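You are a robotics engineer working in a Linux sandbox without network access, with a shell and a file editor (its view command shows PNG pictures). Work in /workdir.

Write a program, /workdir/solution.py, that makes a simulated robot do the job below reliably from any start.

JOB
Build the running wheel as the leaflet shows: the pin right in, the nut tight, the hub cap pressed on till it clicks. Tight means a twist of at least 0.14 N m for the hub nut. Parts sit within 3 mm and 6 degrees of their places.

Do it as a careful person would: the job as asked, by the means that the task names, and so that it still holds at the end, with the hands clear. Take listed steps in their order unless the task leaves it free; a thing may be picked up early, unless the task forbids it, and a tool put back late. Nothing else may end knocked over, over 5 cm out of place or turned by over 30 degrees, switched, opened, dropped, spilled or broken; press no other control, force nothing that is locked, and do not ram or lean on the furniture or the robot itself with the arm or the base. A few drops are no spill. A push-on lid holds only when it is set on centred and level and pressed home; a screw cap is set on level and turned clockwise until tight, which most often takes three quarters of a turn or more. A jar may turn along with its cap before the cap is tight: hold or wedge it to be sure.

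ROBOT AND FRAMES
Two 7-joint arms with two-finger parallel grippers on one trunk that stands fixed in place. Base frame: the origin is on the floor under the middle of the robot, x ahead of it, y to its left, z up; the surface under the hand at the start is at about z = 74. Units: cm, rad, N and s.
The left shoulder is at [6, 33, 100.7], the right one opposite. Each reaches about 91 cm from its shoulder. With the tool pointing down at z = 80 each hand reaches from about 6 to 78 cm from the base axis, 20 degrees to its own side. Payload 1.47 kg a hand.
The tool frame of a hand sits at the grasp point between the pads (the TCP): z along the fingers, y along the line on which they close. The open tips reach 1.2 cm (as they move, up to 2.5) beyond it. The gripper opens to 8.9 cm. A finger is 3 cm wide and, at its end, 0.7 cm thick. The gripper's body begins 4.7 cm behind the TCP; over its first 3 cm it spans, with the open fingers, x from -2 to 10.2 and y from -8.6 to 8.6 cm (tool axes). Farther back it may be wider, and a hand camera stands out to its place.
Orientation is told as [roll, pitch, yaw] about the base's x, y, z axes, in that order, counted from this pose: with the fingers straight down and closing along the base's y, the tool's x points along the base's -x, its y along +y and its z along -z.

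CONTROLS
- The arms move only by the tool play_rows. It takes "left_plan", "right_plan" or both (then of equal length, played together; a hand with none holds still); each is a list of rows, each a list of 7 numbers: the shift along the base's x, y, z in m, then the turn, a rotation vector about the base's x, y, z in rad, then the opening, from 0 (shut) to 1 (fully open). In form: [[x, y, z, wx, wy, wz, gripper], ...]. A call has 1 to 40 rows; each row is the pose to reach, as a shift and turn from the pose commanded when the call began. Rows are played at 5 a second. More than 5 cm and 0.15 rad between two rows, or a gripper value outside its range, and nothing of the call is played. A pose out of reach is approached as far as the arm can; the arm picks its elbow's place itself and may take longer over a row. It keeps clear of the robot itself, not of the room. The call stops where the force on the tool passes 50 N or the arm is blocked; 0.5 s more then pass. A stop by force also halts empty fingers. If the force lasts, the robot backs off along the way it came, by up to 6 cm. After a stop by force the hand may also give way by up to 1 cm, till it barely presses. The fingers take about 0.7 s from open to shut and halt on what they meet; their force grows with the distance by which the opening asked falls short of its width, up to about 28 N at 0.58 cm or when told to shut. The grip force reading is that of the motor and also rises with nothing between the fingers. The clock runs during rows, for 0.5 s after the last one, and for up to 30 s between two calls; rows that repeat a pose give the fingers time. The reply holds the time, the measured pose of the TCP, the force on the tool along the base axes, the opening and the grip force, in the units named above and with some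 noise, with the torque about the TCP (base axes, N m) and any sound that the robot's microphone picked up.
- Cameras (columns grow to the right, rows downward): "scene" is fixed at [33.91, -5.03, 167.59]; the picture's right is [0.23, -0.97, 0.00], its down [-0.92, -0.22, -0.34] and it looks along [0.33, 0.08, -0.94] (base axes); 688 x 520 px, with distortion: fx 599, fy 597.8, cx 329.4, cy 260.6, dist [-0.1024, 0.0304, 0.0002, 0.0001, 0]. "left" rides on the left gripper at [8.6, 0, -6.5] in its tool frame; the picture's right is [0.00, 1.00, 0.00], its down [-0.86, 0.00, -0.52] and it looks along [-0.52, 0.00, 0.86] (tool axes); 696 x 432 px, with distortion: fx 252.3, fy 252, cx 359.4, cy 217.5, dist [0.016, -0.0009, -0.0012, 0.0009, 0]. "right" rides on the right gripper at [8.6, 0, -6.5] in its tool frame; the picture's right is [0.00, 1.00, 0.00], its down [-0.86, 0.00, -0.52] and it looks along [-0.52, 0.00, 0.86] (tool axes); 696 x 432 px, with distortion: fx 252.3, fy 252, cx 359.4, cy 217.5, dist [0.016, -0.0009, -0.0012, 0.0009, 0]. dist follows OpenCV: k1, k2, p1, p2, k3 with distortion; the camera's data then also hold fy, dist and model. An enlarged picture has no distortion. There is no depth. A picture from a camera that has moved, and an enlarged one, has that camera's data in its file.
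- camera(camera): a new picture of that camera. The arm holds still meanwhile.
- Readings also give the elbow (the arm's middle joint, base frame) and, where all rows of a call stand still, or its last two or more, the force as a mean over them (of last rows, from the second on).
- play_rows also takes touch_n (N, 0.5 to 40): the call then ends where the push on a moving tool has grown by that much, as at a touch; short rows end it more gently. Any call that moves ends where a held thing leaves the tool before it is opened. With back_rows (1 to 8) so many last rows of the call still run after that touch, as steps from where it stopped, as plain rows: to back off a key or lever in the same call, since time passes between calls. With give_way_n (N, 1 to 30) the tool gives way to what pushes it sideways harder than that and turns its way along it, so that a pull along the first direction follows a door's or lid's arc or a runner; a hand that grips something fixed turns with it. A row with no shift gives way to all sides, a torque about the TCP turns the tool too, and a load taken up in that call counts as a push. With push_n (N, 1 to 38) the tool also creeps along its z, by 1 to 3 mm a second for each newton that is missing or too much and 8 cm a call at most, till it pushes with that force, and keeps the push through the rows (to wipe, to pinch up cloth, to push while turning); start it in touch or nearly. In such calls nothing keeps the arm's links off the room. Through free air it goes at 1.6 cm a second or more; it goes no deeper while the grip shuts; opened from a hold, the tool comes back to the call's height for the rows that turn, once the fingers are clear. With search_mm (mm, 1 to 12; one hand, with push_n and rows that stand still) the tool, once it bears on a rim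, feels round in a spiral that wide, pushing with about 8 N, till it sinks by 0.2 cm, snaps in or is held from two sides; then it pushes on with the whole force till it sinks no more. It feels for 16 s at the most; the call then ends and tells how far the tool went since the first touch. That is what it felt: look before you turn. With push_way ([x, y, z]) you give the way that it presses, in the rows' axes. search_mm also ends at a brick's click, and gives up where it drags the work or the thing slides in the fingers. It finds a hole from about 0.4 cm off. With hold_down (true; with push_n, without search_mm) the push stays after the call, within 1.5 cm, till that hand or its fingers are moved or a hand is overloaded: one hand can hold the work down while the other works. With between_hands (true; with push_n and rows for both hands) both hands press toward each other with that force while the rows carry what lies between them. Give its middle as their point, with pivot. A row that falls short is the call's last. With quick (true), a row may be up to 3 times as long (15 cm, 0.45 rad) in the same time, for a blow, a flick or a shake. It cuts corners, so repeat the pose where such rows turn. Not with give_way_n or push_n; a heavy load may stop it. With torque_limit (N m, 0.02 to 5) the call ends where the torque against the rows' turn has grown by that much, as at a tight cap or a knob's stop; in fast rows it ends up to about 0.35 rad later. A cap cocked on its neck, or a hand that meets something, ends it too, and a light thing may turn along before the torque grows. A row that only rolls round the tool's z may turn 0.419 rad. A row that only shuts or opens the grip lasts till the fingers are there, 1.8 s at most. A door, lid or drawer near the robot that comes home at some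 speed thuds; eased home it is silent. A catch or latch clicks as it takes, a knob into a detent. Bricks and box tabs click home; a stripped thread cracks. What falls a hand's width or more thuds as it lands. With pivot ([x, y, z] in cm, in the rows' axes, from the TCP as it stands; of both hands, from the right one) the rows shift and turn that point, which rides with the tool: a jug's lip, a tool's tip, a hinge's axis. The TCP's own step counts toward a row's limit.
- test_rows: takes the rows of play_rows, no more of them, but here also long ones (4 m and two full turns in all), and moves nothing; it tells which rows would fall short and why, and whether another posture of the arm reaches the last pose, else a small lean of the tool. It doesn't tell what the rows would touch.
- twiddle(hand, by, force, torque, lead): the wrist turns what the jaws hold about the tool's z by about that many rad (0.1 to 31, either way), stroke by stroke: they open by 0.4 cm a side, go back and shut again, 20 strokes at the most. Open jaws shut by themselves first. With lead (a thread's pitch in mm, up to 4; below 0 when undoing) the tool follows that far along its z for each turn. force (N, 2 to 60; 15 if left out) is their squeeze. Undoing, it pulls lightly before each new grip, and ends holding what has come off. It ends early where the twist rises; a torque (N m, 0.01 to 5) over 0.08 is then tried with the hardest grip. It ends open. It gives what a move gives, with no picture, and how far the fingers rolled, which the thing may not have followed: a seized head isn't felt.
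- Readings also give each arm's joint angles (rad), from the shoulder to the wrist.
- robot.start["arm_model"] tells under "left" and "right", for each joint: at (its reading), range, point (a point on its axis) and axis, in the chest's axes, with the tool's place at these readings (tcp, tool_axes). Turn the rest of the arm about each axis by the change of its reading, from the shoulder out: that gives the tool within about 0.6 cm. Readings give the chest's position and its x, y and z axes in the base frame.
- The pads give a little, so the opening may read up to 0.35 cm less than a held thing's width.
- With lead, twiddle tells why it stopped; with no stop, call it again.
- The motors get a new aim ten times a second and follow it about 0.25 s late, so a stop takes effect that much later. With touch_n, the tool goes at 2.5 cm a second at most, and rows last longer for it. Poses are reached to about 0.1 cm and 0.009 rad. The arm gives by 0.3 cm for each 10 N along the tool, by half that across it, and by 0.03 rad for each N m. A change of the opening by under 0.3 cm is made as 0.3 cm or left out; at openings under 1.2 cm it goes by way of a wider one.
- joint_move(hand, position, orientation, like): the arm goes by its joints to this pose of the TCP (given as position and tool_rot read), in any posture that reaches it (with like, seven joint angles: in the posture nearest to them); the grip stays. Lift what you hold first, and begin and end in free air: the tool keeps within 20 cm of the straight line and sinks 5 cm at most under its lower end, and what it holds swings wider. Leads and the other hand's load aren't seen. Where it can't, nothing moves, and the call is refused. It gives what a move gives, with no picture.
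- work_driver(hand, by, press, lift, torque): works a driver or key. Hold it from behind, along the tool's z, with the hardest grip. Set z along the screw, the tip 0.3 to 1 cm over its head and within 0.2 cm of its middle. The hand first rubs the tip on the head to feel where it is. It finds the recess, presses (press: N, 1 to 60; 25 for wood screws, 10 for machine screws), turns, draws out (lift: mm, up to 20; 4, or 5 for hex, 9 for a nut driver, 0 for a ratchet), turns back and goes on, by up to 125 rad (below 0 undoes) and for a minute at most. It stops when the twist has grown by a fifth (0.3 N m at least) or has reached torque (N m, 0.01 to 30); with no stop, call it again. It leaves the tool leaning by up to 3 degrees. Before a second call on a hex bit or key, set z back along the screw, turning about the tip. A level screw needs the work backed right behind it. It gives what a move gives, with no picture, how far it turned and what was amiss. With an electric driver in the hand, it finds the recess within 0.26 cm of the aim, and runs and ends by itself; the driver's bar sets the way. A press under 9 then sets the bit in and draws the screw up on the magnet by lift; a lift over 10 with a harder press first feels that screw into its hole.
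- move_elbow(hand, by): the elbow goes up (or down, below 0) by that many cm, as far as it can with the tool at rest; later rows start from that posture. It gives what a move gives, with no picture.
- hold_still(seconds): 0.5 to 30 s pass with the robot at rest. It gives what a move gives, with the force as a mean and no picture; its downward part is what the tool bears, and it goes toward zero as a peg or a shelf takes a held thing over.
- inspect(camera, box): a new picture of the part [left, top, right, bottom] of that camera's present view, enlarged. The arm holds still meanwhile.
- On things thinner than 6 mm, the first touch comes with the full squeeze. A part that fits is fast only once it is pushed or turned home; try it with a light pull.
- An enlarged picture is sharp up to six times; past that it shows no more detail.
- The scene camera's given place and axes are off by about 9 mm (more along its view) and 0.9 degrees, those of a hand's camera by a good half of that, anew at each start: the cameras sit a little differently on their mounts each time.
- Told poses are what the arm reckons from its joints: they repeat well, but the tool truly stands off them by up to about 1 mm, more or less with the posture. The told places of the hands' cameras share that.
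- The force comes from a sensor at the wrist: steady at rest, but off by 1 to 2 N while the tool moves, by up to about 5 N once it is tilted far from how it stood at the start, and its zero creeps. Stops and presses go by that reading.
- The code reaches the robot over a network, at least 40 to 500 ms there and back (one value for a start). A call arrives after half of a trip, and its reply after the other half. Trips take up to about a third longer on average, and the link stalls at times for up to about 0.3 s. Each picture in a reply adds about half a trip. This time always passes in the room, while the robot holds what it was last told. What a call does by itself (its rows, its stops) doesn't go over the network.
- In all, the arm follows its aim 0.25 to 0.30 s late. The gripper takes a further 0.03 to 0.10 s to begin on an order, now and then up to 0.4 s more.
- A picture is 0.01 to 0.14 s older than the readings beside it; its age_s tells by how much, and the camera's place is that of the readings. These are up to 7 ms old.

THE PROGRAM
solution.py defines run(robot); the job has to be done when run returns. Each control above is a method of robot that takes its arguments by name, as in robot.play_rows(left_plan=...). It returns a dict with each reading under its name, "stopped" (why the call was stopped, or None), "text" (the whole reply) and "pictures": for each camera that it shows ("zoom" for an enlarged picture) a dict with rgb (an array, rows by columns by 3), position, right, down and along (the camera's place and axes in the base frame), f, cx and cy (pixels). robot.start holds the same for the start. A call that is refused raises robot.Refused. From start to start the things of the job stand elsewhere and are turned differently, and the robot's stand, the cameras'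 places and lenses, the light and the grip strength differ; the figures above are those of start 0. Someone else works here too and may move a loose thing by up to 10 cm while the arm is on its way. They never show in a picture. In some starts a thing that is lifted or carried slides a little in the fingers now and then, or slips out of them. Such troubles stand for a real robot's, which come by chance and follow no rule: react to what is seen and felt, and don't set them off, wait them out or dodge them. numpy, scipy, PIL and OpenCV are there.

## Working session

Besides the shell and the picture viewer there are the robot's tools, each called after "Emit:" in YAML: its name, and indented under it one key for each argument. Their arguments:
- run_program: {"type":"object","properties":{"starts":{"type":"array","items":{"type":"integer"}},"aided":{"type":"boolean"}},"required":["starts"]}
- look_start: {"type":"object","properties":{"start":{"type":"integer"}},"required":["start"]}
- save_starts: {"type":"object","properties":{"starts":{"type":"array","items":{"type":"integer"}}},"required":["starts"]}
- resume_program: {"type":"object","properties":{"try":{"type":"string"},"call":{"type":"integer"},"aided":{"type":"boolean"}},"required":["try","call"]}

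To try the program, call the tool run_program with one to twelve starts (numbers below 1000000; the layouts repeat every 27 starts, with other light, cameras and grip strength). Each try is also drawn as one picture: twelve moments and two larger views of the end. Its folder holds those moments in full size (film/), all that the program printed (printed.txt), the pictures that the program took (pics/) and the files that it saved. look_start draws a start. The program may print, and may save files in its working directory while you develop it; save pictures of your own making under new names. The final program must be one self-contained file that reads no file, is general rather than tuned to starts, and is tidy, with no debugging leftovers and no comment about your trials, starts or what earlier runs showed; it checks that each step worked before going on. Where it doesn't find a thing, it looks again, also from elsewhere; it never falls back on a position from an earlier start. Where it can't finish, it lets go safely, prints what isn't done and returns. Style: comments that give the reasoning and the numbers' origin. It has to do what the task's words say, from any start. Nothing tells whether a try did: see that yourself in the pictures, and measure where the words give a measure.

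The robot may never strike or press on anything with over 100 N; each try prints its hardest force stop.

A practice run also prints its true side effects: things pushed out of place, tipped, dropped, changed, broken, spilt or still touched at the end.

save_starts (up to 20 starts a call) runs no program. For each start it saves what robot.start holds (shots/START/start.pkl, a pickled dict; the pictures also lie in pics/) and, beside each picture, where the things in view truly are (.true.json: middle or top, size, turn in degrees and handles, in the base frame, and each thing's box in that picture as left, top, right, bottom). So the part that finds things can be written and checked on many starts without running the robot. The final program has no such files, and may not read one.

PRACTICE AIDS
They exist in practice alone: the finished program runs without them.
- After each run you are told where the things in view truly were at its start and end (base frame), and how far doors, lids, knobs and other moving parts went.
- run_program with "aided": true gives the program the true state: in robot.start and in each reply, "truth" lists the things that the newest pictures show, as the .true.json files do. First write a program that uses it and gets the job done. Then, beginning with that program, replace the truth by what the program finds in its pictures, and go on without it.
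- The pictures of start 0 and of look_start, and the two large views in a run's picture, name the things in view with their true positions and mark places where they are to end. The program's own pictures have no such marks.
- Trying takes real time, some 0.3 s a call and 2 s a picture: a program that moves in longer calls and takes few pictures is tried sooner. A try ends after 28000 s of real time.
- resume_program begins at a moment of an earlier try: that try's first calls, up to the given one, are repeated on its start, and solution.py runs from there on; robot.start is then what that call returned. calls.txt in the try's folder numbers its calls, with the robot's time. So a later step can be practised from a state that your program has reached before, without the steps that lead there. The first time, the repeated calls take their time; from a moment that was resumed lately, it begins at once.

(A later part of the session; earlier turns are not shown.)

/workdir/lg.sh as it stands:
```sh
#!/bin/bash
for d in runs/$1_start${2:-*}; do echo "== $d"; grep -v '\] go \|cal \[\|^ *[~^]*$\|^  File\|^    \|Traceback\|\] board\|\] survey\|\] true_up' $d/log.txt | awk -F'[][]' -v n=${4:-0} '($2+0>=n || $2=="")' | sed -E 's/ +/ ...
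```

```bash
cd /workdir; cat src/10_math.py src/27_colour.py; cat dev/t9.py dev/lib.py; cat /tmp/r.py
```

```text
import collections
import contextlib
import functools
import itertools
import re

import cv2
import numpy as np
from scipy.spatial.transform import Rotation

X, Y, Z = np.eye(3)
DOWN = np.diag([-1.0, 1.0, -1.0])   # tool axes with the fingers down and the camera toward the robot
FAR = np.diag([1.0, -1.0, -1.0])    # the same with the camera on the far side: the middle of the wrist's range
LEVEL = np.array([[0, 0, 1.0], [0, -1, 0], [1, 0, 0]])     # fingers pointing ahead, camera on top


class Trouble(Exception):
    """A step did not work out; the caller may try it again."""


class NoWay(Trouble):
    """A move could not be planned; the caller may choose another goal."""


def norm(v):
    return float(np.linalg.norm(v))


def unit(v):
    v = np.asarray(v, float)
    return v / np.maximum(np.linalg.norm(v, axis=-1, keepdims=True), 1e-12)


def rotation(vector):
    return cv2.Rodrigues(np.asarray(vector, float))[0]


def turn(axis, degrees):
    return rotation(unit(axis) * np.radians(degrees))


def rotvec(R):
    return Rotation.from_matrix(R).as_rotvec()


def angle(a, b):
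    """Degrees between two directions."""
    return float(np.degrees(np.arccos(np.clip(unit(a) @ unit(b), -1, 1))))


def swing(a, b):
    """The smallest rotation that takes direction a to direction b."""
    return turn(np.cross(a, b) + 1e-9 * np.cross(a, [0.3, 0.5, 0.1]), angle(a, b))


def across(v, axis):
    """The part of v at right angles to axis."""
    return v - unit(axis) * (v @ unit(axis))


def frame(y, z):
    """Axes with this z, and their y as near to the given one as that allows."""
    z = unit(z)
    y = unit(across(np.asarray(y, float), z))
    return np.stack([np.cross(y, z), y, z], 1)


def crossing(rays):
    """The point nearest to some lines, each given by a point and a direction."""
    aside = [np.eye(3) - np.outer(way, way) for _, way in rays]
    return np.linalg.solve(sum(aside), sum(A @ point for A, (point, _) in zip(aside, rays)))


def leaning(yaw, lean):
    """Tool axes with the fingers pointing `lean` degrees from straight down, toward the heading `yaw`."""
    return turn(Z, yaw) @ turn(Y, -lean) @ FAR


def heading(way):
    return float(np.degrees(np.arctan2(way[1], way[0])))


# ---------------------------------------------------------------- finding things by their colour

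CELL = 0.1      # cm to a pixel of a top view

# What each thing's patch of colour is like from above: its area (cm2), its length, its height over the
# table, and the width of specks and of gaps that do not count (cm).
PATCH = {"board": (1300, 68, 0.9, 1.5, 0.3), "foot": (192, 15.5, 2.5, 0.8, 0.3), "upright": (53, 14.8, 3.0, 0.8, 0.3),
         "drum": (290, 21, 4.0, 0.3, 2.0), "pin": (3.3, 2.1, 1.5, 0.5, 0.3), "washer": (4.7, 2.55, 2.0, 0.4, 0.3),
         "spacer": (2.4, 1.8, 1.5, 0.4, 0.3), "bearing": (1.4, 1.75, 2.3, 0.1, 0.3), "nut": (7.0, 3.1, 1.8, 0.4, 0.3),
         "cap": (2.6, 1.8, 1.8, 0.3, 0.3)}


def coloured(view, name):
    """The pixels that have this thing's colour. Light and exposure differ from picture to picture, so colours
    are taken as multiples of the board's, or failing that of the table's, which is (2.2, 1.7, 1.45) boards."""
    rgb = blur(view.rgb, 0.7)
    r, g, b = rgb.transpose(2, 0, 1)
    board = (r < 1.05 * g) & (r > 0.72 * g) & (b < 1.1 * g) & (r < 0.7 * np.percentile(r, 92))    # dull green
    light = np.median(rgb[board], 0) if board.mean() > 0.1 else np.median(rgb, (0, 1)) / [2.2, 1.7, 1.45]
    r, g, b = (rgb / light).transpose(2, 0, 1)
    if name == "board":
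        return board & (g < 1.35)
    if name == "spacer":                                            # black, without a shadow's green
        return (g < 0.42) | ((g < 1.1) & (r > 1.07 * g) & (b > 0.9 * g))
    if name in ("pin", "bearing"):                                  # red head, red seal
        return (r > 1.1) & (g < 0.55 * r)
    if name in ("cap", "drum"):                                     # mint
        return (g > 0.6) & (g > np.where(g > 1.4, 1, 1.13) * r) & (b > 1.06 * r)
    if name == "nut":                                               # yellow
        return (g > 0.7) & (b < 0.42 * g)
    if name == "washer":                                            # white
        return (b > 1.8) & (b > 0.98 * g) & (g < 1.02 * r)
    return (r > 1.1 * g) & (g > 1.1) & (b > 0.45 * g) & (b < 0.8 * g)      # beech wood


def patches(views, name):
    """The patches on the table that could be this thing: for each how unlike it is, its middle, and the
    direction of its length. The views are laid over each other, as a big thing may fill more than one."""
    area, length, height, speck, gap = PATCH[name]
    corner = np.array([20, -45, TABLE_Z + height])      # of the 80 x 105 cm that the arms can reach
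    coarse = corner + np.stack(np.meshgrid(np.arange(80) + 0.5, np.arange(105) + 0.5, 0), -1)[:, :, 0]
    mask = np.zeros((round(105 / CELL), round(80 / CELL)), np.uint8)
    for view in views:
        uv = cv2.resize(view.pixel(coarse).astype(np.float32), mask.shape[::-1])
        mask |= (sample(coloured(view, name).astype(np.float32), uv) > 0.5) & view.shows(uv)
    for operation, width in ((cv2.MORPH_OPEN, speck), (cv2.MORPH_CLOSE, gap)):
        mask = cv2.morphologyEx(mask, operation, cv2.getStructuringElement(cv2.MORPH_ELLIPSE, (round(width / CELL),) * 2))
    dbg_mask(name, mask)  #DBG
    _, labels, stats, _ = cv2.connectedComponentsWithStats(mask)
    misfit = np.abs(np.log(stats[:, 4] * CELL ** 2 / area))
    for k in np.flatnonzero(misfit[1:] < 1) + 1:
        middle, sides, degrees = cv2.minAreaRect(np.argwhere(labels == k)[:, ::-1].astype(np.float32))
        unlike = misfit[k] + 2 * abs(np.log((max(sides) + 1) * CELL / length))
        if unlike < 1.2:
            yield unlike, corner + CELL * np.r_[middle, 0], turn(Z, degrees + 90 * (sides[1] > sides[0])) @ X
import sys; sys.path.insert(0,'/workdir/dev')
from lib import *
from lay import layout, board
DBG['echo']=False
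out=[]
def dbg(*a): out.append(a)
import lib; lib.dbg=dbg
class Rb: Refused=KeyError
def world(s):
    r=Rb(); r.start=pickle.load(open('/workdir/shots/0/start.pkl','rb')); b=Builder(r)
    for a in b.left,b.right: put(a,*b.rest_pose(a))
    T=layout(s); B=board(T)+[0,0,74.9]; b.board=BOARD.at(B); b.fixed+=[b.board]+[t.carried(B,np.eye(3)) for t in [FIXTURES]+KEEP_OUT]
    b.stand=FOOT.at(B+[5,0,1]); b.joined=[FOOT,UPRIGHT]
    for k,sh in (('hub nut',NUT),('hub cap',CAP),('axle spacer',SPACER)):
        if k in T: b.things.append(sh.at(T[k]['centre']))
    b.things+=[WASHER.at(B+[1.5,-21.5,1]),WASHER.at(B+[1.5,-28,1]),BEARING.at(B+[7.5,-21.5,1.15]),BEARING.at(B+[7.5,-28,1.15])]
    t=T['locking pin']; c=np.array(t['centre']); best=None
    for slope in range(-20,21):
      for dz in np.arange(-.3,.8,.03):
        R=turn(Z,t['yaw'])@turn(Y,90-slope); pin=PIN.at(c+3.1*R[:,2]+dz*Z,R)
        if clearance(pin.skin(.3),b.fixed[:3])>-.02:
            if best is None or dz<best[0]-1e-6: best=dz,slope,pin
            break
    b.things.append(best[2]); return b,best
if __name__=='__main__':
  for s in range(27):
    b,(dz,slope,pin)=world(s); a=b.right; out.clear(); t0=time.time()
    f=b.plan_grip(a,pin,fitting_grips(pin)); m=f or b.plan_grip(a,pin,list(moving_grips(pin)))
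    print(s,'slope',slope,'dz %.2f'%dz,pin.p,'fit' if f else 'move' if m else 'NUDGE',[o[-4:] for o in out],'%.1f'%(time.time()-t0))
import glob as _g
exec(''.join(open(f).read() for f in sorted(_g.glob('/workdir/src/*.py')))+open('/workdir/dev/dbg.py').read())
DBG['echo']=True
from mont import mont
class Fake(Arm):
    def __init__(s,vs,side): s.vs=list(vs); s.side=side; s.camera_at,s.camera_axes=CAMERA_AT,CAMERA_AXES
    def enlarge(s,box): return s.vs.pop(0)
def dataset(st):
    d='runs/020_start%d'%st; arms={}; DBG['echo']=False
    for side,ns in (('right',(4,5)),('left',(7,8))):
        arms[side]=a=Fake([load_view(d,n) for n in ns],side); a.calibrate()
    DBG['echo']=True
    meta,T=pickle.load(open(d+'/meta.pkl','rb')); out=[]
    for n,name,t in meta:
        v=load_view(d,n); v.C,v.R=arms[v.m['side']].eye(v.m['p'],v.m['R']); out.append((v,name,t))
    return out,T
exec(open('/workdir/dev/e5.py').read())
def offline(path):
    class Rb: Refused=KeyError
    r=Rb(); r.start=pickle.load(open('/workdir/shots/0/start.pkl','rb')); b=restore(r,path); DBG['rob']=None
    for a in b.left,b.right: put(a,*b.rest_pose(a)); a.opening=a.grip
    return b
def put(a,p,R): a.p,a.R=np.array(p,float),R; a.q=a.posture(a.p,R)
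import sys,re,glob; sys.path.insert(0,'/workdir/dev')
from t9 import *
for s in range(27):
    b,_=world(s); T=layout(s); B=b.board.p; b.right.elbow_limit=B[1]-48.7; b.things.append(DRUM.at(np.array(T['wheel drum']['centre'])-3.1*Z))
    for k,sh in (('axle spacer',SPACER),('hub nut',NUT),('hub cap',CAP)):
        if k not in T: continue
        t=T[k]; old=b.lying(sh.name)[0]; th=b.update(old,b.settled(old.at(old.p,turn(Z,t['yaw']-90)@turn(Y,t['tilt']))))
        o=[]; t0=time.time()
        for up in 1,0:
            b.joined=[FOOT,UPRIGHT][:1+up]; out.clear()
            put(b.left,*((b.stand.point(*STEADY_AT),STEADY_AXES) if up else b.rest_pose(b.left))); b.left.opening=3.5
            if b.plan_grip(b.right,th,fitting_grips(th)): o.append('fit %.2f %.1f'%(out[-1][-3],out[-1][-1])); break
            put(b.left,*b.rest_pose(b.left)); g=list(moving_grips(th)); r=None
            for arm in b.right,b.left:
                pl=b.plan_grip(arm,th,g)
                if pl: p,R,op,w=pl; r='%s lean %.0f d %.2f gap %.1f doubt %.0f'%(arm.side,np.degrees(np.arcsin(R[2,0])),out[-1][-3],op-w,righting(th.within(p+fingertips(w)*R[:,2],R))[1]); break
            o.append(r)
            if r: break
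        if not(o[0] and o[0].startswith('fit') and o[0].endswith('1.4') and float(o[0][4:8])>.35): print(s,sh.name,(th.p-B)[:2],t['tilt'],o,'%.0fs'%(time.time()-t0),flush=True)
```

```bash
cd /workdir; ./lg.sh 036 2725 150 150 | grep -v ' T \|advance' | head -70; grep -h 'left the tool\|thud' runs/036_start27*/moves.txt | sed -E 's/ +/ /g; s/ z\[.*(fingers|stopped|heard)/ \1/' | cut -c1-170
```

```text
== runs/036_start2725
[155] load pin [ 0.14 -0.01 2.19] moved [-0.12 -0.01 0.01] turned [0.17 1.26 0.44] share 0.96 op 1.56 n 1
[156] held [-0.73 0.48 13.35]
[162] load pin [ 0.11 -0. 2.2 ] moved [-0.02 0.01 0.01] turned [-0.05 -0.17 -0.11] share 0.84 op 1.56 n 1
[162] hole [72.09 6.51 77.77] [-0.11 0.16 0.07] 0.95
[166] pin out 0.73 [-1.8 -3.2 0.6]
[170] pin pushed 0.16 [ 0. -1.3 -0.7]
[174] pin seen 0.92
[175] SAVED s2
[181] examine washer [ 75.53 -12.22 75.97] tilt 0.0 yaw -0.0 share 0.96 err [ 0.03 -0.02 0.07] (0 yaw -90.0)
[181] grip washer z [ 0.15 0.05 -0.99] y [ 0.34 -0.94 0. ] depth 0.75 gap 1.40
[185] above washer [ 75.51 -12.19 75.91] tilt 0.0 yaw -0.0 share 0.94 err [0.01 0.01 0.01] (0 yaw -90.0)
[193] load washer [-0.01 0. 2. ] moved [-0.01 0. 0.04] turned [ 0. 1.2 -0. ] share 0.86 op 2.47 n 1
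[204] examine washer [42.36 -9.72 74.27] tilt 0.1 yaw 0.0 share 0.90 err [ 0.06 -0.02 0.07] (0 yaw -109.0)
[204] grip washer z [ 0. -0. -1.] y [ 0.34 -0.94 0. ] depth 0.11 gap 1.40
[208] above washer [42.38 -9.7 74.21] tilt 0.0 yaw -0.0 share 0.85 err [ 0.08 -0. 0.01] (0 yaw -109.0)
[213] TROUBLE the washer slipped out of the fingers
[219] examine washer [43.03 -9.22 76.59] tilt 0.0 yaw 0.0 share 0.21 err [-2.27 -6.62 2.39] (0 yaw -174.0)
[228] examine washer [45.33 -2.64 74.18] tilt 0.0 yaw -0.0 share 0.93 err [ 0.03 -0.04 -0.02] (0 yaw -174.0)
[228] grip washer z [-0. -0. -1.] y [-0.34 -0.94 0. ] depth 0.11 gap 1.40
[232] above washer [45.29 -2.62 74.22] tilt 0.0 yaw -0.0 share 0.86 err [-0.01 -0.02 0.02] (0 yaw -174.0)
[241] load washer [-0.06 -0. 2.51] moved [-0.01 -0. 0.03] turned [ 0.01 1.55 -0. ] share 0.83 op 2.55 n 1
[242] held [ 1.14 -0.28 7.71]
[244] TROUBLE the right arm was stopped on its way: stopped (right hand): the held thing left the tool; the commanded pose is now the measured one
[251] examine washer [59. 4.54 75.19] tilt 0.0 yaw -0.0 share 0.41 err [-0.4 -3.46 0.09] (180 yaw 157.0)
[258] refused it found no way there; nothing moved
[258] refused it found no way there; nothing moved
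[259] refused it found no way there; nothing moved
[260] refused it found no way there; nothing moved
[262] refused it found no way there; nothing moved
[262] refused it found no way there; nothing moved
[263] refused it found no way there; nothing moved
[263] refused it found no way there; nothing moved
[264] refused it found no way there; nothing moved
[265] refused it found no way there; nothing moved
[267] refused it found no way there; nothing moved
[268] refused it found no way there; nothing moved
[270] refused it found no way there; nothing moved
[273] examine washer [59.46 7.98 75.16] tilt 0.1 yaw -0.0 share 0.98 err [ 0.06 -0.02 0.06] (180 yaw 157.0)
[273] grip washer z [ 0. -0. -1.] y [-0. 1. -0.] depth 0.11 gap 0.70
[275] refused it found no way there; nothing moved
[277] refused it found no way there; nothing moved
[279] refused it found no way there; nothing moved
[282] refused it found no way there; nothing moved
[282] TROUBLE no free way for the right arm to [59. 8. 85.]
[290] examine washer [ 75.53 -18.7 75.99] tilt 0.0 yaw 0.0 share 0.96 err [0.03 0. 0.09] (0 yaw -90.0)
[290] grip washer z [-0. -0. -1.] y [ 0.34 -0.94 0. ] depth 0.50 gap 1.40
[294] above washer [ 75.52 -18.68 75.91] tilt 0.0 yaw -0.0 share 1.00 err [0.02 0.02 0.01] (0 yaw -90.0)
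[303] load washer [-0.12 -0.02 2.12] moved [-0.1 -0.02 0.06] turned [ 0.02 1.27 -0. ] share 0.88 op 2.47 n 1
[310] load washer [-0.13 -0. 2.12] moved [-0. 0.02 0. ] turned [-0.01 0.28 -0. ] share 0.89 op 2.47 n 1
[310] tip [-0.16 0. 0.08] 0.85 [64.96 9.62 88.47]
[313] SAVED s_washer3
[315] remedy 6.28 [-7.39 -0.99 1.48]
[326] home washer 0.02 [73.25 9.55 90.82]
[328] SAVED s3
[335] examine spacer [48.05 -4.64 74.65] tilt 0.1 yaw -0.0 share 0.86 err [ 0.05 -0.04 0.05] (0 yaw 171.0)
[335] grip spacer z [ 0. -0. -1.] y [ 0.34 -0.94 0. ] depth 0.50 gap 1.40
[339] above spacer [48.06 -4.62 74.61] tilt 0.0 yaw -0.0 share 0.87 err [ 0.06 -0.02 0.01] (0 yaw 171.0)
[346] load spacer [-0.01 0. 2.12] moved [0.01 0. 0.05] turned [-0.02 1.37 0. ] share 0.95 op 1.56 n 1
[352] load spacer [-0. 0. 2.11] moved [ 0.01 -0. -0.01] turned [ 0. 0.16 -0. ] share 0.97 op 1.56 n 1
[352] tip [-0.04 0.02 0.05] 0.86 [64.99 9.7 88.52]
[355] SAVED s_spacer4
[366] home spacer -0.02 [73.23 9.55 90.81]
[368] SAVED s4
[375] examine bearing [ 69.52 -18.7 76.05] tilt 0.0 yaw -0.0 share 0.94 err [ 0.02 -0. 0.05] (0 yaw -90.0)
[375] grip bearing z [-0. -0. -1.] y [ 0.34 -0.94 0. ] depth 0.60 gap 1.40
[379] above bearing [ 69.54 -18.68 76.07] tilt 0.0 yaw -0.0 share 0.93 err [0.04 0.02 0.07] (0 yaw -90.0)
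[388] load bearing [-0.04 0. 1.96] moved [-0.03 0. 0.01] turned [-0.05 0.01 -0. ] share 0.89 op 2.16 n 1
[395] load bearing [-0.04 0. 1.96] moved [ 0. 0. -0.] turned [ 0.01 0.07 -0. ] share 0.90 op 2.16 n 1
[395] tip [-0. 0. -0.02] 0.77 [65.01 9.7 88.5 ]
[446] 662.3 r p[61.98 14.84 88.23] stopped in row 7 (right hand): the held thing left the tool; the commanded pose is now the measured one
[546] 813.3 r p[58.16 14.52 88.37] stopped in row 2 (right hand): the held thing left the tool; the commanded pose is now the measured one
[298] 496.5 r p[60.82 9.28 88.55] stopped in row 5 (right hand): the held thing left the tool; the commanded pose is now the measured one
[301] 500.5 r p[56.43 9.74 88.2 ] stopped in row 1 (right hand): the held thing left the tool; the commanded pose is now the measured one
[461] 768.6 r p[61.64 9.4 88.41] stopped in row 3 (right hand): the held thing left the tool; the commanded pose is now the measured one
[562] 948.9 r p[57.78 9.18 88.38] stopped in row 1 (right hand): the held thing left the tool; the commanded pose is now the measured one
[88] 123.2 r p[50.02 -9.66 84.71] stopped in row 4 (right hand): the held thing left the tool; the commanded pose is now the measured one
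[218] 300.7 r p[44.87 0.53 85.08] stopped in row 4 (right hand): the held thing left the tool; the commanded pose is now the measured one
[244] 330.9 r p[41.02 0.54 85.09] stopped in row 4 (right hand): the held thing left the tool; the commanded pose is now the measured one
[427] 640.3 r p[60.64 9.5 88.5 ] stopped in row 5 (right hand): the held thing left the tool; the commanded pose is now the measured one
[430] 643.8 r p[56.41 10.02 88.26] stopped in row 1 (right hand): the held thing left the tool; the commanded pose is now the measured one
[590] 882.2 r p[57.74 9.25 88.43] stopped in row 1 (right hand): the held thing left the tool; the commanded pose is now the measured one
[682] 1045.2 r p[57.59 9.12 88.6 ] stopped in row 1 (right hand): the held thing left the tool; the commanded pose is now the measured one
[312] 476.5 r p[61.93 9.85 88.76] stopped in row 1 (right hand): the held thing left the tool; the commanded pose is now the measured one
[472] 724.2 r p[65.91 10.41 88.44] stopped in row 3 (right hand): the held thing left the tool; the commanded pose is now the measured one
[332] 604.6 r p[62.98 14.65 88.31] stopped in row 3 (right hand): the held thing left the tool; the commanded pose is now the measured one
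[423] 770.8 r p[38.29 17.19 85.07] heard: thud
[426] 774.8 r p[38.27 17.11 84.97] stopped (right hand): the held thing left the tool; the commanded pose is now the measured one
[526] 967.9 r p[58.3 14.54 88.47] stopped in row 1 (right hand): the held thing left the tool; the commanded pose is now the measured one
[213] 349.0 r p[42.29 -9.68 84.6 ] stopped in row 4 (right hand): the held thing left the tool; the commanded pose is now the measured one
[244] 398.7 r p[55.93 4.25 85.89] stopped (right hand): the held thing left the tool; the commanded pose is now the measured one
[426] 763.7 r p[64.06 9.84 88.54] stopped in row 5 (right hand): the held thing left the tool; the commanded pose is now the measured one
[429] 768.0 r p[60.53 10.09 88.25] stopped in row 1 (right hand): the held thing left the tool; the commanded pose is now the measured one
[588] 1050.8 r p[65.42 10.03 88.38] stopped in row 8 (right hand): the held thing left the tool; the commanded pose is now the measured one
[330] 537.9 r p[62.01 9.53 88.46] stopped in row 1 (right hand): the held thing left the tool; the commanded pose is now the measured one
[512] 832.6 r p[62.39 9.56 88.46] stopped in row 1 (right hand): the held thing left the tool; the commanded pose is now the measured one
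```

```bash
cd /workdir; diff -rq src /tmp/src_036; for s in 2705 2725; do grep -n 'left the tool' runs/036_start$s/moves.txt | cut -d']' -f1 | tr '\n' ' '; echo; done; grep -E '^\[(29[5-9]|30[0-3])\]' runs/036_start2705/moves.txt | sed -E 's/ +/ /g; s/ z\[[^]]*\] y\[[^]]*\]//; s/ T\[.*LF\[[^]]*\]/ /' | cut -c1-170;  grep -E '^\[(29[5-9]|30[0-3])\]' runs/036_start2705/log.txt | cut -c1-150; sed -n '296,303p' runs/036_start2705/calls.txt | cut -c1-200
```

```text
240:[298 243:[301 377:[461 459:[562 
173:[213 197:[244 346:[426 349:[429 482:[588 
[296] 494.5 r p[63.43 9.63 88.54] op 0.81 F[-16.8 -4.4 4.2] 
[298] 496.5 r p[60.82 9.28 88.55] op 1.18 F[-0.5 -0.3 0. ] stopped in row 5 (right hand): the held thing left the tool; the commanded pose is now the measured one
[299] 497.9 r p[60.81 9.32 88.59] op 0.78 F[0.05 0.6 0.2 ] 
[300] 499.3 r p[58.63 8.82 88.72] op 0.78 F[16.3 3.4 -0.1] 
[301] 500.5 r p[56.43 9.74 88.2 ] op 0.00 F[-0.5 -0.6 0.2] stopped in row 1 (right hand): the held thing left the tool; the commanded pose is now the measured one
[302] 503.9 r p[58.47 9.72 88.26] op 0.00 F[-0.4 -0.4 0.1] stopped in row 13 (right hand): the force on the tool changed by as much as was asked; the commanded pose now l
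[303] 504.9 r p[57.86 9.74 88.18] op 0.00 F[-0.2 -0.7 0.3] 
[295]    T washer [67.8, 9.6, 88.6] -91.0 88 ; bearing [66.1, 9.6, 88.6] -90.0 90
[296] wring 17 4.14 4.22 goal 4.44 [-16.8  -4.4   4.2] 0.81 [70.05  9.76 90.9 ] None
[297]    T washer [68.0, 9.7, 88.6] -90.0 88 ; bearing [66.2, 9.7, 88.6] -89.0 90
[302] advance -5.80 3 short 1.29 [-0.4 -0.4  0.1]
296 494.5 s play_rows
297 494.8 s camera
298 496.5 s play_rows
299 497.9 s play_rows
300 499.3 s play_rows
301 500.5 s play_rows
302 503.9 s play_rows
303 504.9 s play_rows
```

```bash
cd /workdir; grep -E '^\[(24[2-9]|25[0-9]|26[0-9]|27[0-9]|28[0-3])\]' runs/036_start2725/log.txt | grep -E ' go |refused' | sed -E 's/ +/ /g' | cut -c1-90 | head -40; grep -E '^\[(24[4-9]|25[0-9]|26[0-9]|27[0-9]|28[0-3])\]' runs/036_start2725/moves.txt | sed -E 's/ +/ /g; s/ op .* q\[/ q[/; s/ Lp.*//' | awk '{k=$3$4$5$6; if(k!=l)print; l=k}' | cut -c1-190
```

```text
[242] go right [55.5 9.59 85.51] 1 2.00
[244] go right [52.01 -0.75 88.12] 1 2.00
[248] go right [53.72 5. 89.58] 0 2.00
[251] go right [ 53.83 0.53 100.29] 0 2.00
[254] go right [53.36 3.24 88.12] 0 2.00
[257] go right [56.63 10.47 89.9 ] 1 2.00
[258] refused it found no way there; nothing moved
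[258] go right [56.63 10.47 89.9 ] 1 2.00
[258] refused it found no way there; nothing moved
[258] go right [56.63 10.47 89.9 ] 2 2.00
[259] refused it found no way there; nothing moved
[259] go right [56.63 10.47 89.9 ] 2 2.00
[260] refused it found no way there; nothing moved
[260] go right [56.63 10.47 89.9 ] 3 2.00
[262] refused it found no way there; nothing moved
[262] go right [54.73 9.01 89.58] 0 2.00
[262] refused it found no way there; nothing moved
[262] go right [54.73 9.01 89.58] 1 2.00
[263] refused it found no way there; nothing moved
[263] go right [54.73 9.01 89.58] 1 2.00
[263] refused it found no way there; nothing moved
[263] go right [54.73 9.01 89.58] 2 2.00
[264] refused it found no way there; nothing moved
[264] go right [54.73 9.01 89.58] 1 2.00
[265] refused it found no way there; nothing moved
[265] go right [54.73 9.01 89.58] 2 2.00
[267] refused it found no way there; nothing moved
[267] go right [54.73 9.01 89.58] 2 2.00
[268] refused it found no way there; nothing moved
[268] go right [54.73 9.01 89.58] 3 2.00
[270] refused it found no way there; nothing moved
[270] go right [50.35 0.95 84.74] 0 2.00
[274] go right [59.46 7.98 84.51] 1 1.39
[275] refused it found no way there; nothing moved
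[275] go right [59.46 7.98 84.51] 2 1.39
[277] refused it found no way there; nothing moved
[277] go right [59.46 7.98 84.51] 2 1.39
[279] refused it found no way there; nothing moved
[279] go right [59.46 7.98 84.51] 3 1.39
[282] refused it found no way there; nothing moved
[244] 398.7 r p[55.93 4.25 85.89] z[ 0.96 -0.2 -0.17] y[-0.2 -0.98 0. ] q[ 0.95 0.63 0.02 1.95 -1.83 1.22 2.58] el[18.41, -15.49, 121.32]
[245] 400.5 r p[51.96 4.24 93.96] z[ 0.96 -0.2 -0.17] y[-0.2 -0.98 0. ] q[ 1.02 0.39 0.01 2.08 -1.73 1.23 2.46] el[14.19, -19.4, 125.9]
[246] 404.3 r p[52.01 -0.74 88.17] z[ 0.4 0.29 -0.87] y[ 0.58 -0.82 -0. ] q[ 0.57 0.19 0.04 2.31 -0.01 0.12 0. ] el[14.79, -27.11, 128.5]
[247] 405.7 r p[52.01 -0.75 88.15] z[ 0.4 0.29 -0.87] y[ 0.58 -0.82 -0. ] q[ 0.57 0.19 0.04 2.31 -0.01 0.12 0.01] el[14.79, -27.11, 128.5]
[249] 408.4 r p[53.8 5.08 89.64] z[ 0.29 -0.12 -0.95] y[ 0.52 -0.82 0.26] q[ 0.76 0.45 -0. 1.7 -0.37 0.9 0.39] el[18.71, -21.01, 124.79]
[250] 409.7 r p[53.76 5.06 89.6 ] z[ 0.28 -0.12 -0.95] y[ 0.52 -0.82 0.26] q[ 0.76 0.45 -0. 1.7 -0.37 0.9 0.39] el[18.71, -21.01, 124.79]
[252] 416.4 r p[ 53.82 0.58 100.29] z[ 0.28 0.2 -0.94] y[ 0.58 -0.82 -0. ] q[ 0.54 0.12 0.07 1.91 -0.01 0.76 0. ] el[13.27, -28.2, 129.21]
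[253] 417.7 r p[ 53.84 0.55 100.28] z[ 0.28 0.2 -0.94] y[ 0.58 -0.82 -0. ] q[ 0.54 0.12 0.07 1.91 -0.01 0.76 0.01] el[13.3, -28.09, 129.12]
[255] 420.2 r p[53.36 3.28 88.13] z[ 0.4 0.3 -0.87] y[ 0.61 -0.8 0. ] q[ 0.64 0.28 0.01 2.18 -0.02 0.16 0.02] el[16.5, -25.1, 127.4]
[256] 421.5 r p[53.36 3.21 88.1 ] z[ 0.4 0.3 -0.87] y[ 0.6 -0.8 0. ] q[ 0.64 0.28 0.01 2.18 -0.02 0.16 0.02] el[16.5, -25.1, 127.4]
[258] 423.6 r p[49.34 3.2 96.04] z[ 0.4 0.3 -0.87] y[ 0.6 -0.8 0. ] q[ 0.7 0.04 0. 2.23 -0.07 0.35 0.11] el[10.9, -28.88, 129.8]
[259] 425.7 r p[49.39 3.2 96.04] z[ 0.4 0.3 -0.87] y[ 0.6 -0.8 0. ] q[ 0.69 0.04 0. 2.23 -0.07 0.35 0.11] el[11.0, -28.89, 129.8]
[260] 428.6 r p[ 42. -20.02 102.97] z[ 0. 0. -1.] y[-0. -1. -0.] q[ 0.36 -0.33 -0.02 2.19 -0. 1.27 0.35] el[1.91, -34.69, 130.09]
[261] 431.3 r p[49.39 3.23 96.04] z[ 0.4 0.3 -0.87] y[ 0.61 -0.8 0.01] q[ 0.53 0.04 0.16 2.22 -0.1 0.36 0.13] el[11.1, -29.02, 129.7]
[262] 433.4 r p[ 41.99 -20.05 102.95] z[ 0. 0. -1.] y[-0. -1. -0.] q[ 0.34 -0.33 0.01 2.19 0. 1.27 0.35] el[1.8, -34.5, 130.11]
[263] 435.7 r p[ 37.97 -19.99 111.03] z[ 0. 0. -1.] y[-0. -1. -0.] q[ 0.39 -0.44 0. 2.05 0. 1.52 0.39] el[-1.1, -35.9, 129.51]
[264] 437.6 r p[ 38.01 -20.01 110.96] z[ 0. 0. -1.] y[-0. -1. 0.] q[ 0.39 -0.44 0. 2.05 0. 1.52 0.39] el[-1.1, -35.9, 129.51]
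[265] 439.6 r p[ 42. -20.05 102.97] z[-0. 0. -1.] y[-0. -1. 0.] q[ 0.37 -0.32 -0.02 2.19 -0.01 1.28 0.35] el[1.99, -34.6, 130.1]
[266] 441.5 r p[ 37.98 -20.09 110.98] z[ 0. 0. -1.] y[-0. -1. -0.] q[ 0.37 -0.44 0.01 2.06 0. 1.52 0.38] el[-1.2, -35.8, 129.41]
[267] 442.8 r p[ 42.06 -19.99 102.96] z[-0. -0. -1.] y[ 0. -1. -0.] q[ 0.35 -0.32 -0.01 2.19 -0. 1.28 0.35] el[2.1, -34.49, 130.2]
[268] 444.3 r p[ 42.03 -19.99 102.98] z[ 0. 0. -1.] y[-0. -1. 0.] q[ 0.35 -0.32 -0.01 2.19 -0. 1.28 0.35] el[2.01, -34.51, 130.2]
[269] 446.1 r p[ 37.92 -20.07 110.94] z[ 0. 0. -1.] y[-0. -1. -0.] q[ 0.36 -0.44 0.02 2.06 0.01 1.52 0.38] el[-1.32, -35.71, 129.4]
[270] 447.4 r p[ 41.98 -20.05 103. ] z[-0. 0. -1.] y[-0. -1. 0.] q[ 0.34 -0.32 0. 2.19 0. 1.28 0.35] el[1.89, -34.41, 130.22]
[271] 451.3 r p[50.38 0.99 84.68] z[ 0.61 0.46 -0.64] y[ 0.61 -0.79 0. ] q[ 0.69 0.39 -0.04 2.5 -0.01 -0.61 0.02] el[18.41, -23.1, 125.89]
[272] 452.6 r p[50.39 0.99 84.7 ] z[ 0.61 0.46 -0.64] y[ 0.61 -0.79 0. ] q[ 0.68 0.38 -0.04 2.5 -0.01 -0.61 0.02] el[18.41, -23.1, 125.89]
[274] 455.3 r p[50.38 0.99 84.7 ] z[ 0.61 0.46 -0.64] y[ 0.61 -0.79 0. ] q[ 0.69 0.38 -0.04 2.5 -0.01 -0.61 0.02] el[18.41, -23.1, 125.89]
[275] 459.8 r p[55.5 7.98 92.55] z[ 0. 0. -1.] y[-0. 1. 0.] q[ 0.7 0.64 -0.02 1.26 0.01 1.24 -2.46] el[22.6, -18.99, 121.01]
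[276] 464.2 r p[46.39 0.94 92.65] z[ 0.61 0.46 -0.64] y[ 0.61 -0.8 0. ] q[ 0.67 0.05 0.11 2.62 0.27 -0.41 -0.17] el[10.91, -28.4, 129.69]
[277] 467.8 r p[55.51 7.96 92.52] z[ 0. -0. -1.] y[ 0. 1. -0.] q[ 0.69 0.64 0.01 1.26 -0.01 1.24 -2.44] el[22.81, -19.21, 121.01]
[278] 473.7 r p[ 41.99 -20.02 103.01] z[-0. 0. -1.] y[ 0. -1. -0.] q[ 0.33 -0.32 0.01 2.19 0.01 1.28 0.34] el[1.9, -34.32, 130.21]
[279] 477.8 r p[55.45 7.97 92.51] z[-0. 0. -1.] y[0. 1. 0.] q[ 0.7 0.64 -0.02 1.26 0.01 1.24 -2.46] el[22.7, -19.01, 121.01]
[280] 482.4 r p[46.43 1.02 92.71] z[ 0.61 0.46 -0.65] y[ 0.61 -0.79 0. ] q[ 0.68 0.05 0.1 2.61 0.27 -0.4 -0.17] el[10.81, -28.39, 129.68]
[281] 485.5 r p[ 42.01 -20.06 103.04] z[ 0. 0. -1.] y[-0. -1. -0.] q[ 0.36 -0.33 -0.01 2.19 -0. 1.28 0.35] el[1.89, -34.62, 130.11]
[282] 489.7 r p[55.45 8.02 92.45] z[-0. -0. -1.] y[-0. 1. -0.] q[ 0.69 0.65 0.01 1.25 -0.01 1.24 -2.45] el[22.9, -19.12, 120.9]
[283] 491.8 r p[ 51.44 7.99 100.39] z[ 0. -0. -1.] y[-0. 1. -0.] q[ 0.71 0.49 0.04 1.27 -0.02 1.38 -2.4 ] el[19.91, -20.8, 124.0]
```

```bash
cd /workdir; ./lg.sh 036 2726 160 340 | grep -v ' T \|advance' | awk -F'[][]' '($2<375 || ($2>560 && $2<612))' | head -48; grep -E '^\[(57[2-7])\]' runs/036_start2726/moves.txt | sed -E 's/ +/ /g; s/ T\[.*LF\[[^]]*\]/ /' | cut -c1-200
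```

```text
== runs/036_start2726
[349] examine drum [68.88 30.72 74.87] tilt 0.3 yaw -0.0 share 0.87 err [-0.11 -0.07 -0.03] (0 yaw -90.0)
[349] grip drum z [ 0. -0. -1.] y [ 0.34 -0.94 0. ] depth 0.45 gap 1.40
[353] above drum [68.44 30.27 74.91] tilt 0.0 yaw 0.0 share 0.37 err [ 4.44 -3.03 0.01] (0 yaw -90.0)
[353] TROUBLE the drum is not where it was
[359] examine drum [66.29 32.7 75.38] tilt 0.1 yaw 0.0 share 0.38 err [ 2.3 -0.6 0.48] (0 yaw -90.0)
[368] examine drum [63.94 33.17 74.85] tilt 0.4 yaw -0.0 share 0.90 err [-0.06 -0.11 -0.05] (0 yaw -90.0)
[368] grip drum z [-0. 0. -1.] y [ 0.34 -0.94 -0. ] depth 0.45 gap 1.40
[372] above drum [63.94 33.27 74.83] tilt 0.0 yaw 0.2 share 0.82 err [-0.06 -0.03 -0.07] (0 yaw -90.0)
[566] examine nut [ 60.52 -25.96 74.86] tilt 16.8 yaw -97.9 share 0.82 err [-0.08 -0.16 -0.04] (19 yaw 15.0)
[566] grip nut z [ 0. 0. -1.] y [ 0. -1. 0.] depth 0.40 gap 1.40
[570] above nut [ 60.49 -25.94 74.86] tilt 16.8 yaw -97.1 share 0.66 err [-0.11 -0.14 -0.04] (19 yaw 15.0)
[577] TROUBLE the fingers did not close on the nut
[583] examine nut [ 60.88 -28.07 74.74] tilt 0.2 yaw -0.0 share 0.85 err [-0.12 -0.07 0.04] (0 yaw 14.0)
[583] grip nut z [ 0. -0. -1.] y [ 0.64 0.77 -0. ] depth 0.50 gap 0.70
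[587] above nut [ 61. -28.06 74.7 ] tilt 0.0 yaw -0.0 share 0.80 err [-0. -0.06 0. ] (0 yaw 14.0)
[594] load nut [-0.02 0.01 1.98] moved [0.02 0.01 0.01] turned [ 0.04 -1.27 -0. ] share 0.75 op 2.88 n 8
[594] refused it found no way there; nothing moved
[595] refused it found no way there; nothing moved
[602] load nut [-0.04 0.01 1.77] moved [-0.01 0. -0.21] turned [ -0.02 -10.7 -0. ] share 0.71 op 2.88 n 15
[602] tip [-0.03 0.02 0.03] 0.87 [65.5 9.71 88.37]
[605] SAVED s_nut9
[607] back 1.37 [-3.5 -2.5 2.4]
[609] on 1.52 [-4.7 -1.4 5.7]
[611] pull 1.51 [7.24 2.68 2.29]
[572] 932.3 r p[ 60.44 -26.12 77.57] z[-0. 0. -1.] y[ 0.02 -1. -0. ] op 4.28 F[-0.3 -0.5 0.2] 
[573] 933.2 r p[ 60.43 -26.13 77.74] z[-0. 0. -1.] y[ 0.02 -1. -0. ] op 4.28 F[-0.3 -0.6 0.1] 
[574] 934.2 r p[ 60.5 -26.13 77.59] z[ 0. -0. -1.] y[ 0.01 -1. 0. ] op 4.28 F[-0.3 -0.5 0. ] 
[575] 935.8 r p[ 60.53 -26.08 77.81] z[ 0. -0. -1.] y[ 0.01 -1. 0. ] op 0.00 F[-0.67 0.01 2.99] 
[576] 936.9 r p[ 60.61 -26.05 77.92] z[ 0. -0.01 -1. ] y[ 0.01 -1. 0.01] op 3.04 F[-1.48 0.25 6.09] stopped in row 1 (right hand): the force on the tool passed its limit at 50 N (the readings are from
[577] 938.2 r p[ 60.45 -26.1 84.66] z[ 0.01 0.01 -1. ] y[ 0.02 -1. -0. ] op 4.28 F[-0.3 -0.5 0.3] 
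```

```bash
cd /workdir; ./lg.sh 036 2718 160 405 | grep -v ' T \|advance' | head -16; ./lg.sh 036 2706 160 60 | grep -v ' T \|advance' | grep 'TROUBLE\|slid\|examine' | head -24
```

```text
== runs/036_start2718
[411] tip [0.13 0.01 0.46] 0.57 [61.43 14.44 88.85]
[412] grip drum z [ 0. -0. -1.] y [ 0.34 -0.94 0. ] depth 0.45 gap 1.40
[413] refused it found no way there; nothing moved
[414] refused it found no way there; nothing moved
[418] above drum [38.26 17.19 73.93] tilt 0.0 yaw -1.8 share 0.93 err [-0.04 -0.11 -0.07] (0 yaw -109.0)
[425] load drum [ 0.1 -0.08 2.97] moved [ 0.03 -0.08 -0.06] turned [ 0.31 -0.94 0. ] share 0.29 op 0.00 n 8
[426] TROUBLE the right arm was stopped on its way: stopped (right hand): the held thing left the tool; the commanded pose is now the measured one
[429] refused it found no way there; nothing moved
[429] refused it found no way there; nothing moved
[430] refused it found no way there; nothing moved
[431] refused it found no way there; nothing moved
[431] refused it found no way there; nothing moved
[432] refused it found no way there; nothing moved
[432] refused it found no way there; nothing moved
[433] refused it found no way there; nothing moved
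[70] slid 0.00
[79] examine pin [51.31 -4.61 74.89] tilt 85.2 yaw 75.5 share 0.81 err [-0.06 0. 0.03] (112 yaw 75.0)
[88] TROUBLE the pin slipped out of the fingers
[94] examine pin [50.65 -7.08 74.96] tilt 85.3 yaw 75.6 share 0.77 err [-0.02 0.03 0.11] (124 yaw 76.0)
[117] examine pin [43.95 -0.16 75.09] tilt 77.9 yaw 0.1 share 0.66 err [ 0.02 -0.07 -0.16] (81 yaw -2.0)
[163] TROUBLE the right arm does not reach [73. 1. 88.]
[178] examine pin [44.16 0.56 74.93] tilt 84.5 yaw 0.3 share 0.83 err [-0.03 0.05 0.03] (104 yaw 1.0)
[218] TROUBLE the pin slipped out of the fingers
[224] examine pin [44.16 0.68 75.69] tilt 94.5 yaw 3.3 share 0.30 err [3.37 0.11 1.34] (110 yaw 0.0)
[233] examine pin [40.69 0.48 74.99] tilt 84.2 yaw 1.3 share 0.69 err [-0.1 0.01 0.08] (110 yaw 0.0)
[244] TROUBLE the pin slipped out of the fingers
[250] examine pin [40.61 0.59 75.41] tilt 80.9 yaw -1.3 share 0.28 err [4.25 0.36 0.32] (118 yaw 1.0)
[259] examine pin [36.28 0.42 74.89] tilt 85.5 yaw 1.2 share 0.85 err [-0.11 0.06 0.05] (118 yaw 1.0)
[273] TROUBLE the right arm does not reach [73. 1. 88.]
[273] TROUBLE the right arm does not reach [73. 1. 88.]
```

```bash
cd /workdir; grep -h '\] tip' runs/036_start*/log.txt | awk '{print $(NF-3)}' | sed 's/.*\]//' | tr '\n' ' ' | fold -w 200; echo; grep '\] tip' runs/036_start2703/log.txt runs/036_start2718/log.txt | sed -E 's/ +/ /g; s/runs.036_start//; s/log.txt//'; ls runs/036_start2718/f4[01]*.jpg; cat src/20_vision.py | sed -n '60,161p'
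```

```text
0.77 0.86 0.76 0.85 0.84 0.71 0.58 [61.11 0.69 0.77 0.83 0.84 0.76 [60.98 0.75 0.82 0.83 0.80 0.83 0.83 0.73 [60.96 0.75 0.82 0.70 0.59 0.73 0.80 0.85 0.65 0.87 0.79 0.84 0.87 0.72 0.83 0.85 0.89 [65.
21 [60.96 0.84 0.78 0.76 0.57 0.67 0.73 0.73 0.67 0.72 0.85 0.86 [65.01 0.85 0.80 0.89 0.74 0.76 0.80 0.90 0.88 0.82 0.87 0.71 
2703/:[108] tip [ 0.11 -0.04 -0.01] 0.77 [61. 14.27 88.33]
2703/:[170] tip [-0.07 0.01 -0.03] 0.86 [60.98 14.24 88.31]
2703/:[238] tip [ 0.09 -0.01 -0.02] 0.76 [61.03 14.28 88.29]
2703/:[277] tip [0.09 0.02 0.05] 0.85 [60.96 14.29 88.34]
2703/:[364] tip [ 0.12 -0.05 -0.03] 0.84 [61.23 14.42 88.28]
2703/:[424] tip [ 0.07 -0.01 0.03] 0.71 [61.2 14.39 88.31]
2703/:[486] tip [-0. -0.05 0.45] 0.58 [61.25 14.43 88.76]
2703/:[528] tip [-0.2 0.13 -0.46] 0.87 [61.11 14.5 88.3 ]
2703/:[649] tip [ 0.07 -0.04 -0.04] 0.69 [61.26 14.42 88.25]
2718/:[157] tip [-0.02 -0. 0.07] 0.75 [60.96 14.18 88.5 ]
2718/:[225] tip [ 0.02 0.01 -0.03] 0.84 [61.1 14.15 88.48]
2718/:[265] tip [ 0.09 -0.02 -0.07] 0.78 [61.13 14.13 88.41]
2718/:[306] tip [0.06 0.03 0.05] 0.76 [61.07 14.18 88.46]
2718/:[411] tip [0.13 0.01 0.46] 0.57 [61.43 14.44 88.85]
2718/:[501] tip [ 0.04 0.01 -0.39] 0.67 [61.43 14.38 88.46]
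2718/:[562] tip [ 0.02 0.03 -0.1 ] 0.73 [61.45 14.52 88.36]
2718/:[604] tip [ 0.06 0.03 -0.03] 0.73 [61.49 14.52 88.33]
2718/:[679] tip [ 0.01 -0.02 0.05] 0.67 [61.42 14.48 88.38]
runs/036_start2718/f408.jpg
runs/036_start2718/f411.jpg
runs/036_start2718/f418.jpg
        return self.f[0] / max((point - self.C) @ self.R[:, 2], 0.3)


# An outline is an array of samples, each of two points: one on the edge and one a little further along it.

def segment(a, b, n=20):
    a, b = np.array(a, float), np.array(b, float)
    points = a + (np.arange(n)[:, None] + 0.5) / n * (b - a)
    return np.stack([points, points + 0.01 * unit(b - a)], 1)


def circle(radius, height, at=np.zeros(3), axis=Z, step=0.2):
    t = np.linspace(0, 2 * np.pi, min(12 + int(6 * radius / step), 90), endpoint=False)[:, None]
    first = unit(across(np.array([0.3, 0.5, 0.1]), axis))
    out = np.cos(t) * first + np.sin(t) * np.cross(axis, first)
    points = at + height * axis + radius * out
    return np.stack([points, points + 0.01 * np.cross(axis, out)], 1)


def normals(view, outline):
    """The samples' pixels and the outline's normals there, to the left of its course."""
    uv = view.pixel(outline)
    return uv[..., 0, :], unit(uv[..., 1, :] - uv[..., 0, :])[..., ::-1] * [1, -1]


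def strength(change):
    """In a colour picture any change is an edge; in a grey one only a rise along the normal."""
    return np.linalg.norm(change, axis=2) if change.ndim == 3 else np.maximum(-change, 0)


def nearest_edges(image, uv, normal, reach):
    """For each sample, the best edge within `reach` pixels along its normal, and that edge's strength."""
    steps = np.arange(-reach - 1, reach + 2)
    along = normal[:, ::-1] * [1.5, -1.5]      # averaging along the edge quiets the grain
    profile = sum(sample(image, (uv + k * along)[:, None] + normal[:, None] * steps[:, None]) for k in (-1, 0, 1))
    slope, steps = strength(profile[:, :-2] - profile[:, 2:]) / 6, steps[1:-1]
    peak = np.zeros(slope.shape, bool)
    peak[:, 1:-1] = (slope[:, 1:-1] >= slope[:, :-2]) & (slope[:, 1:-1] > slope[:, 2:])
    j = np.clip(np.argmax(peak * np.sqrt(slope) * np.exp(-0.8 * (steps / reach) ** 2), 1), 1, 2 * reach - 1)
    i = np.arange(len(uv))
    a, b, c = slope[i, j - 1], slope[i, j], slope[i, j + 1]
    offset = steps[j] + np.clip(0.5 * (a - c) / np.minimum(a - 2 * b + c, -1e-9), -1, 1)
    return uv + normal * offset[:, None], b * peak[i, j]


def support(view, image, outlines, step):
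    """How much edge there is under each of many trial outlines, which lie about `step` cm apart."""
    uv, normal = normals(view, outlines[:, ::1 + outlines.shape[1] // 120])
    width = max(1.0, 0.6 * step * view.scale(outlines[0, 0, 0]))
    soft, normal = blur(image, width), (width + 0.7) * normal
    slope = strength(sample(soft, uv - normal) - sample(soft, uv + normal)) * view.shows(uv)
    return np.sqrt(np.minimum(slope / (np.percentile(slope, 97) + 1e-6), 1)).mean(1)


def best_shift(views, images, outlines, axes, sweep):
    """The shift, of up to `sweep` cm along each of `axes`, that lays the outlines on the most edge."""
    sweep = np.array(sweep, float)
    free = sweep[sweep > 0]
    step = (np.prod(2 * free) / 7 ** (1 + len(free))) ** (1 / len(free))
    shifts = np.stack(np.meshgrid(*[np.linspace(-s, s, 1 + int(2 * s / step + 0.9)) for s in sweep]), -1).reshape(-1, 3)
    return shifts[np.argmax(sum(support(view, image, outline + (shifts @ axes.T)[:, None, None], step)
                                for view, image, outline in zip(views, images, outlines)))]


def locate(views, edges, pose, slack, axes=np.eye(3), sweep=None, reaches=(12, 7, 4, 3), image=None):
    """Fit a rigid thing to the edges in some views. edges(view, p, R) is its outline at a pose. slack tells
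    how far the true pose may be from the given one: cm along `axes`, then degrees about them. With sweep,
    that many cm along each axis are searched first. Returns the pose, and the share of the outline that
    lies on an edge in the picture."""
    sigma, x = np.r_[slack[:3], np.radians(slack[3:])] + 1e-5, np.zeros(6)
    images = [view.tones if image is None else image(view) for view in views]

    def posed(x):
        return pose[0] + axes @ x[:3], rotation(axes @ x[3:]) @ pose[1]

    if sweep is not None:
        x[:3] = best_shift(views, images, [edges(view, *pose) for view in views], axes, sweep)
    for reach in reaches:
        (p, R), aims = posed(x), []
        for view, picture in zip(views, images):
            outline = edges(view, p, R)
            uv, normal = normals(view, outline)
            found, power = nearest_edges(picture, uv, normal, reach)
            weight = np.minimum(power / max(0.4 * np.median(power), FAINT), 1) ** 2
            aims.append(((outline[:, 0] - p) @ R, found, normal, weight * view.shows(uv), view.shows(uv)))
        weight, shown = [np.concatenate([aim[k] for aim in aims]) for k in (3, 4)]

        def misses(x):
            p, R = posed(x)
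            return np.concatenate([((view.pixel(p + points @ R.T) - found) * normal).sum(1)
                                   for view, (points, found, normal, _, _) in zip(views, aims)])

        for _ in range(3):
            miss = misses(x)
            J = np.stack([(misses(x + 1e-4 * step) - miss) / 1e-4 for step in np.eye(6)], 1)
            # Cauchy weights; neighbouring samples err alike, so five of them count as one.
            W = 0.2 * weight / (max(0.6, reach / 5) ** 2 + miss ** 2)
            x = x - np.linalg.solve(J.T @ (J * W[:, None]) + np.diag(sigma ** -2.0), J.T @ (W * miss) + x / sigma ** 2)
    near = max(1.5, 0.045 * views[0].scale(pose[0]))       # pixels; chamfers and knurls stray about half a millimetre
    share = np.sum((np.abs(misses(x)) < near) & (weight > 0.5)) / max(shown.sum(), 0.6 * len(shown))
    dbg_fit(views, edges, posed(x), share)  #DBG
    return posed(x), float(share)
```

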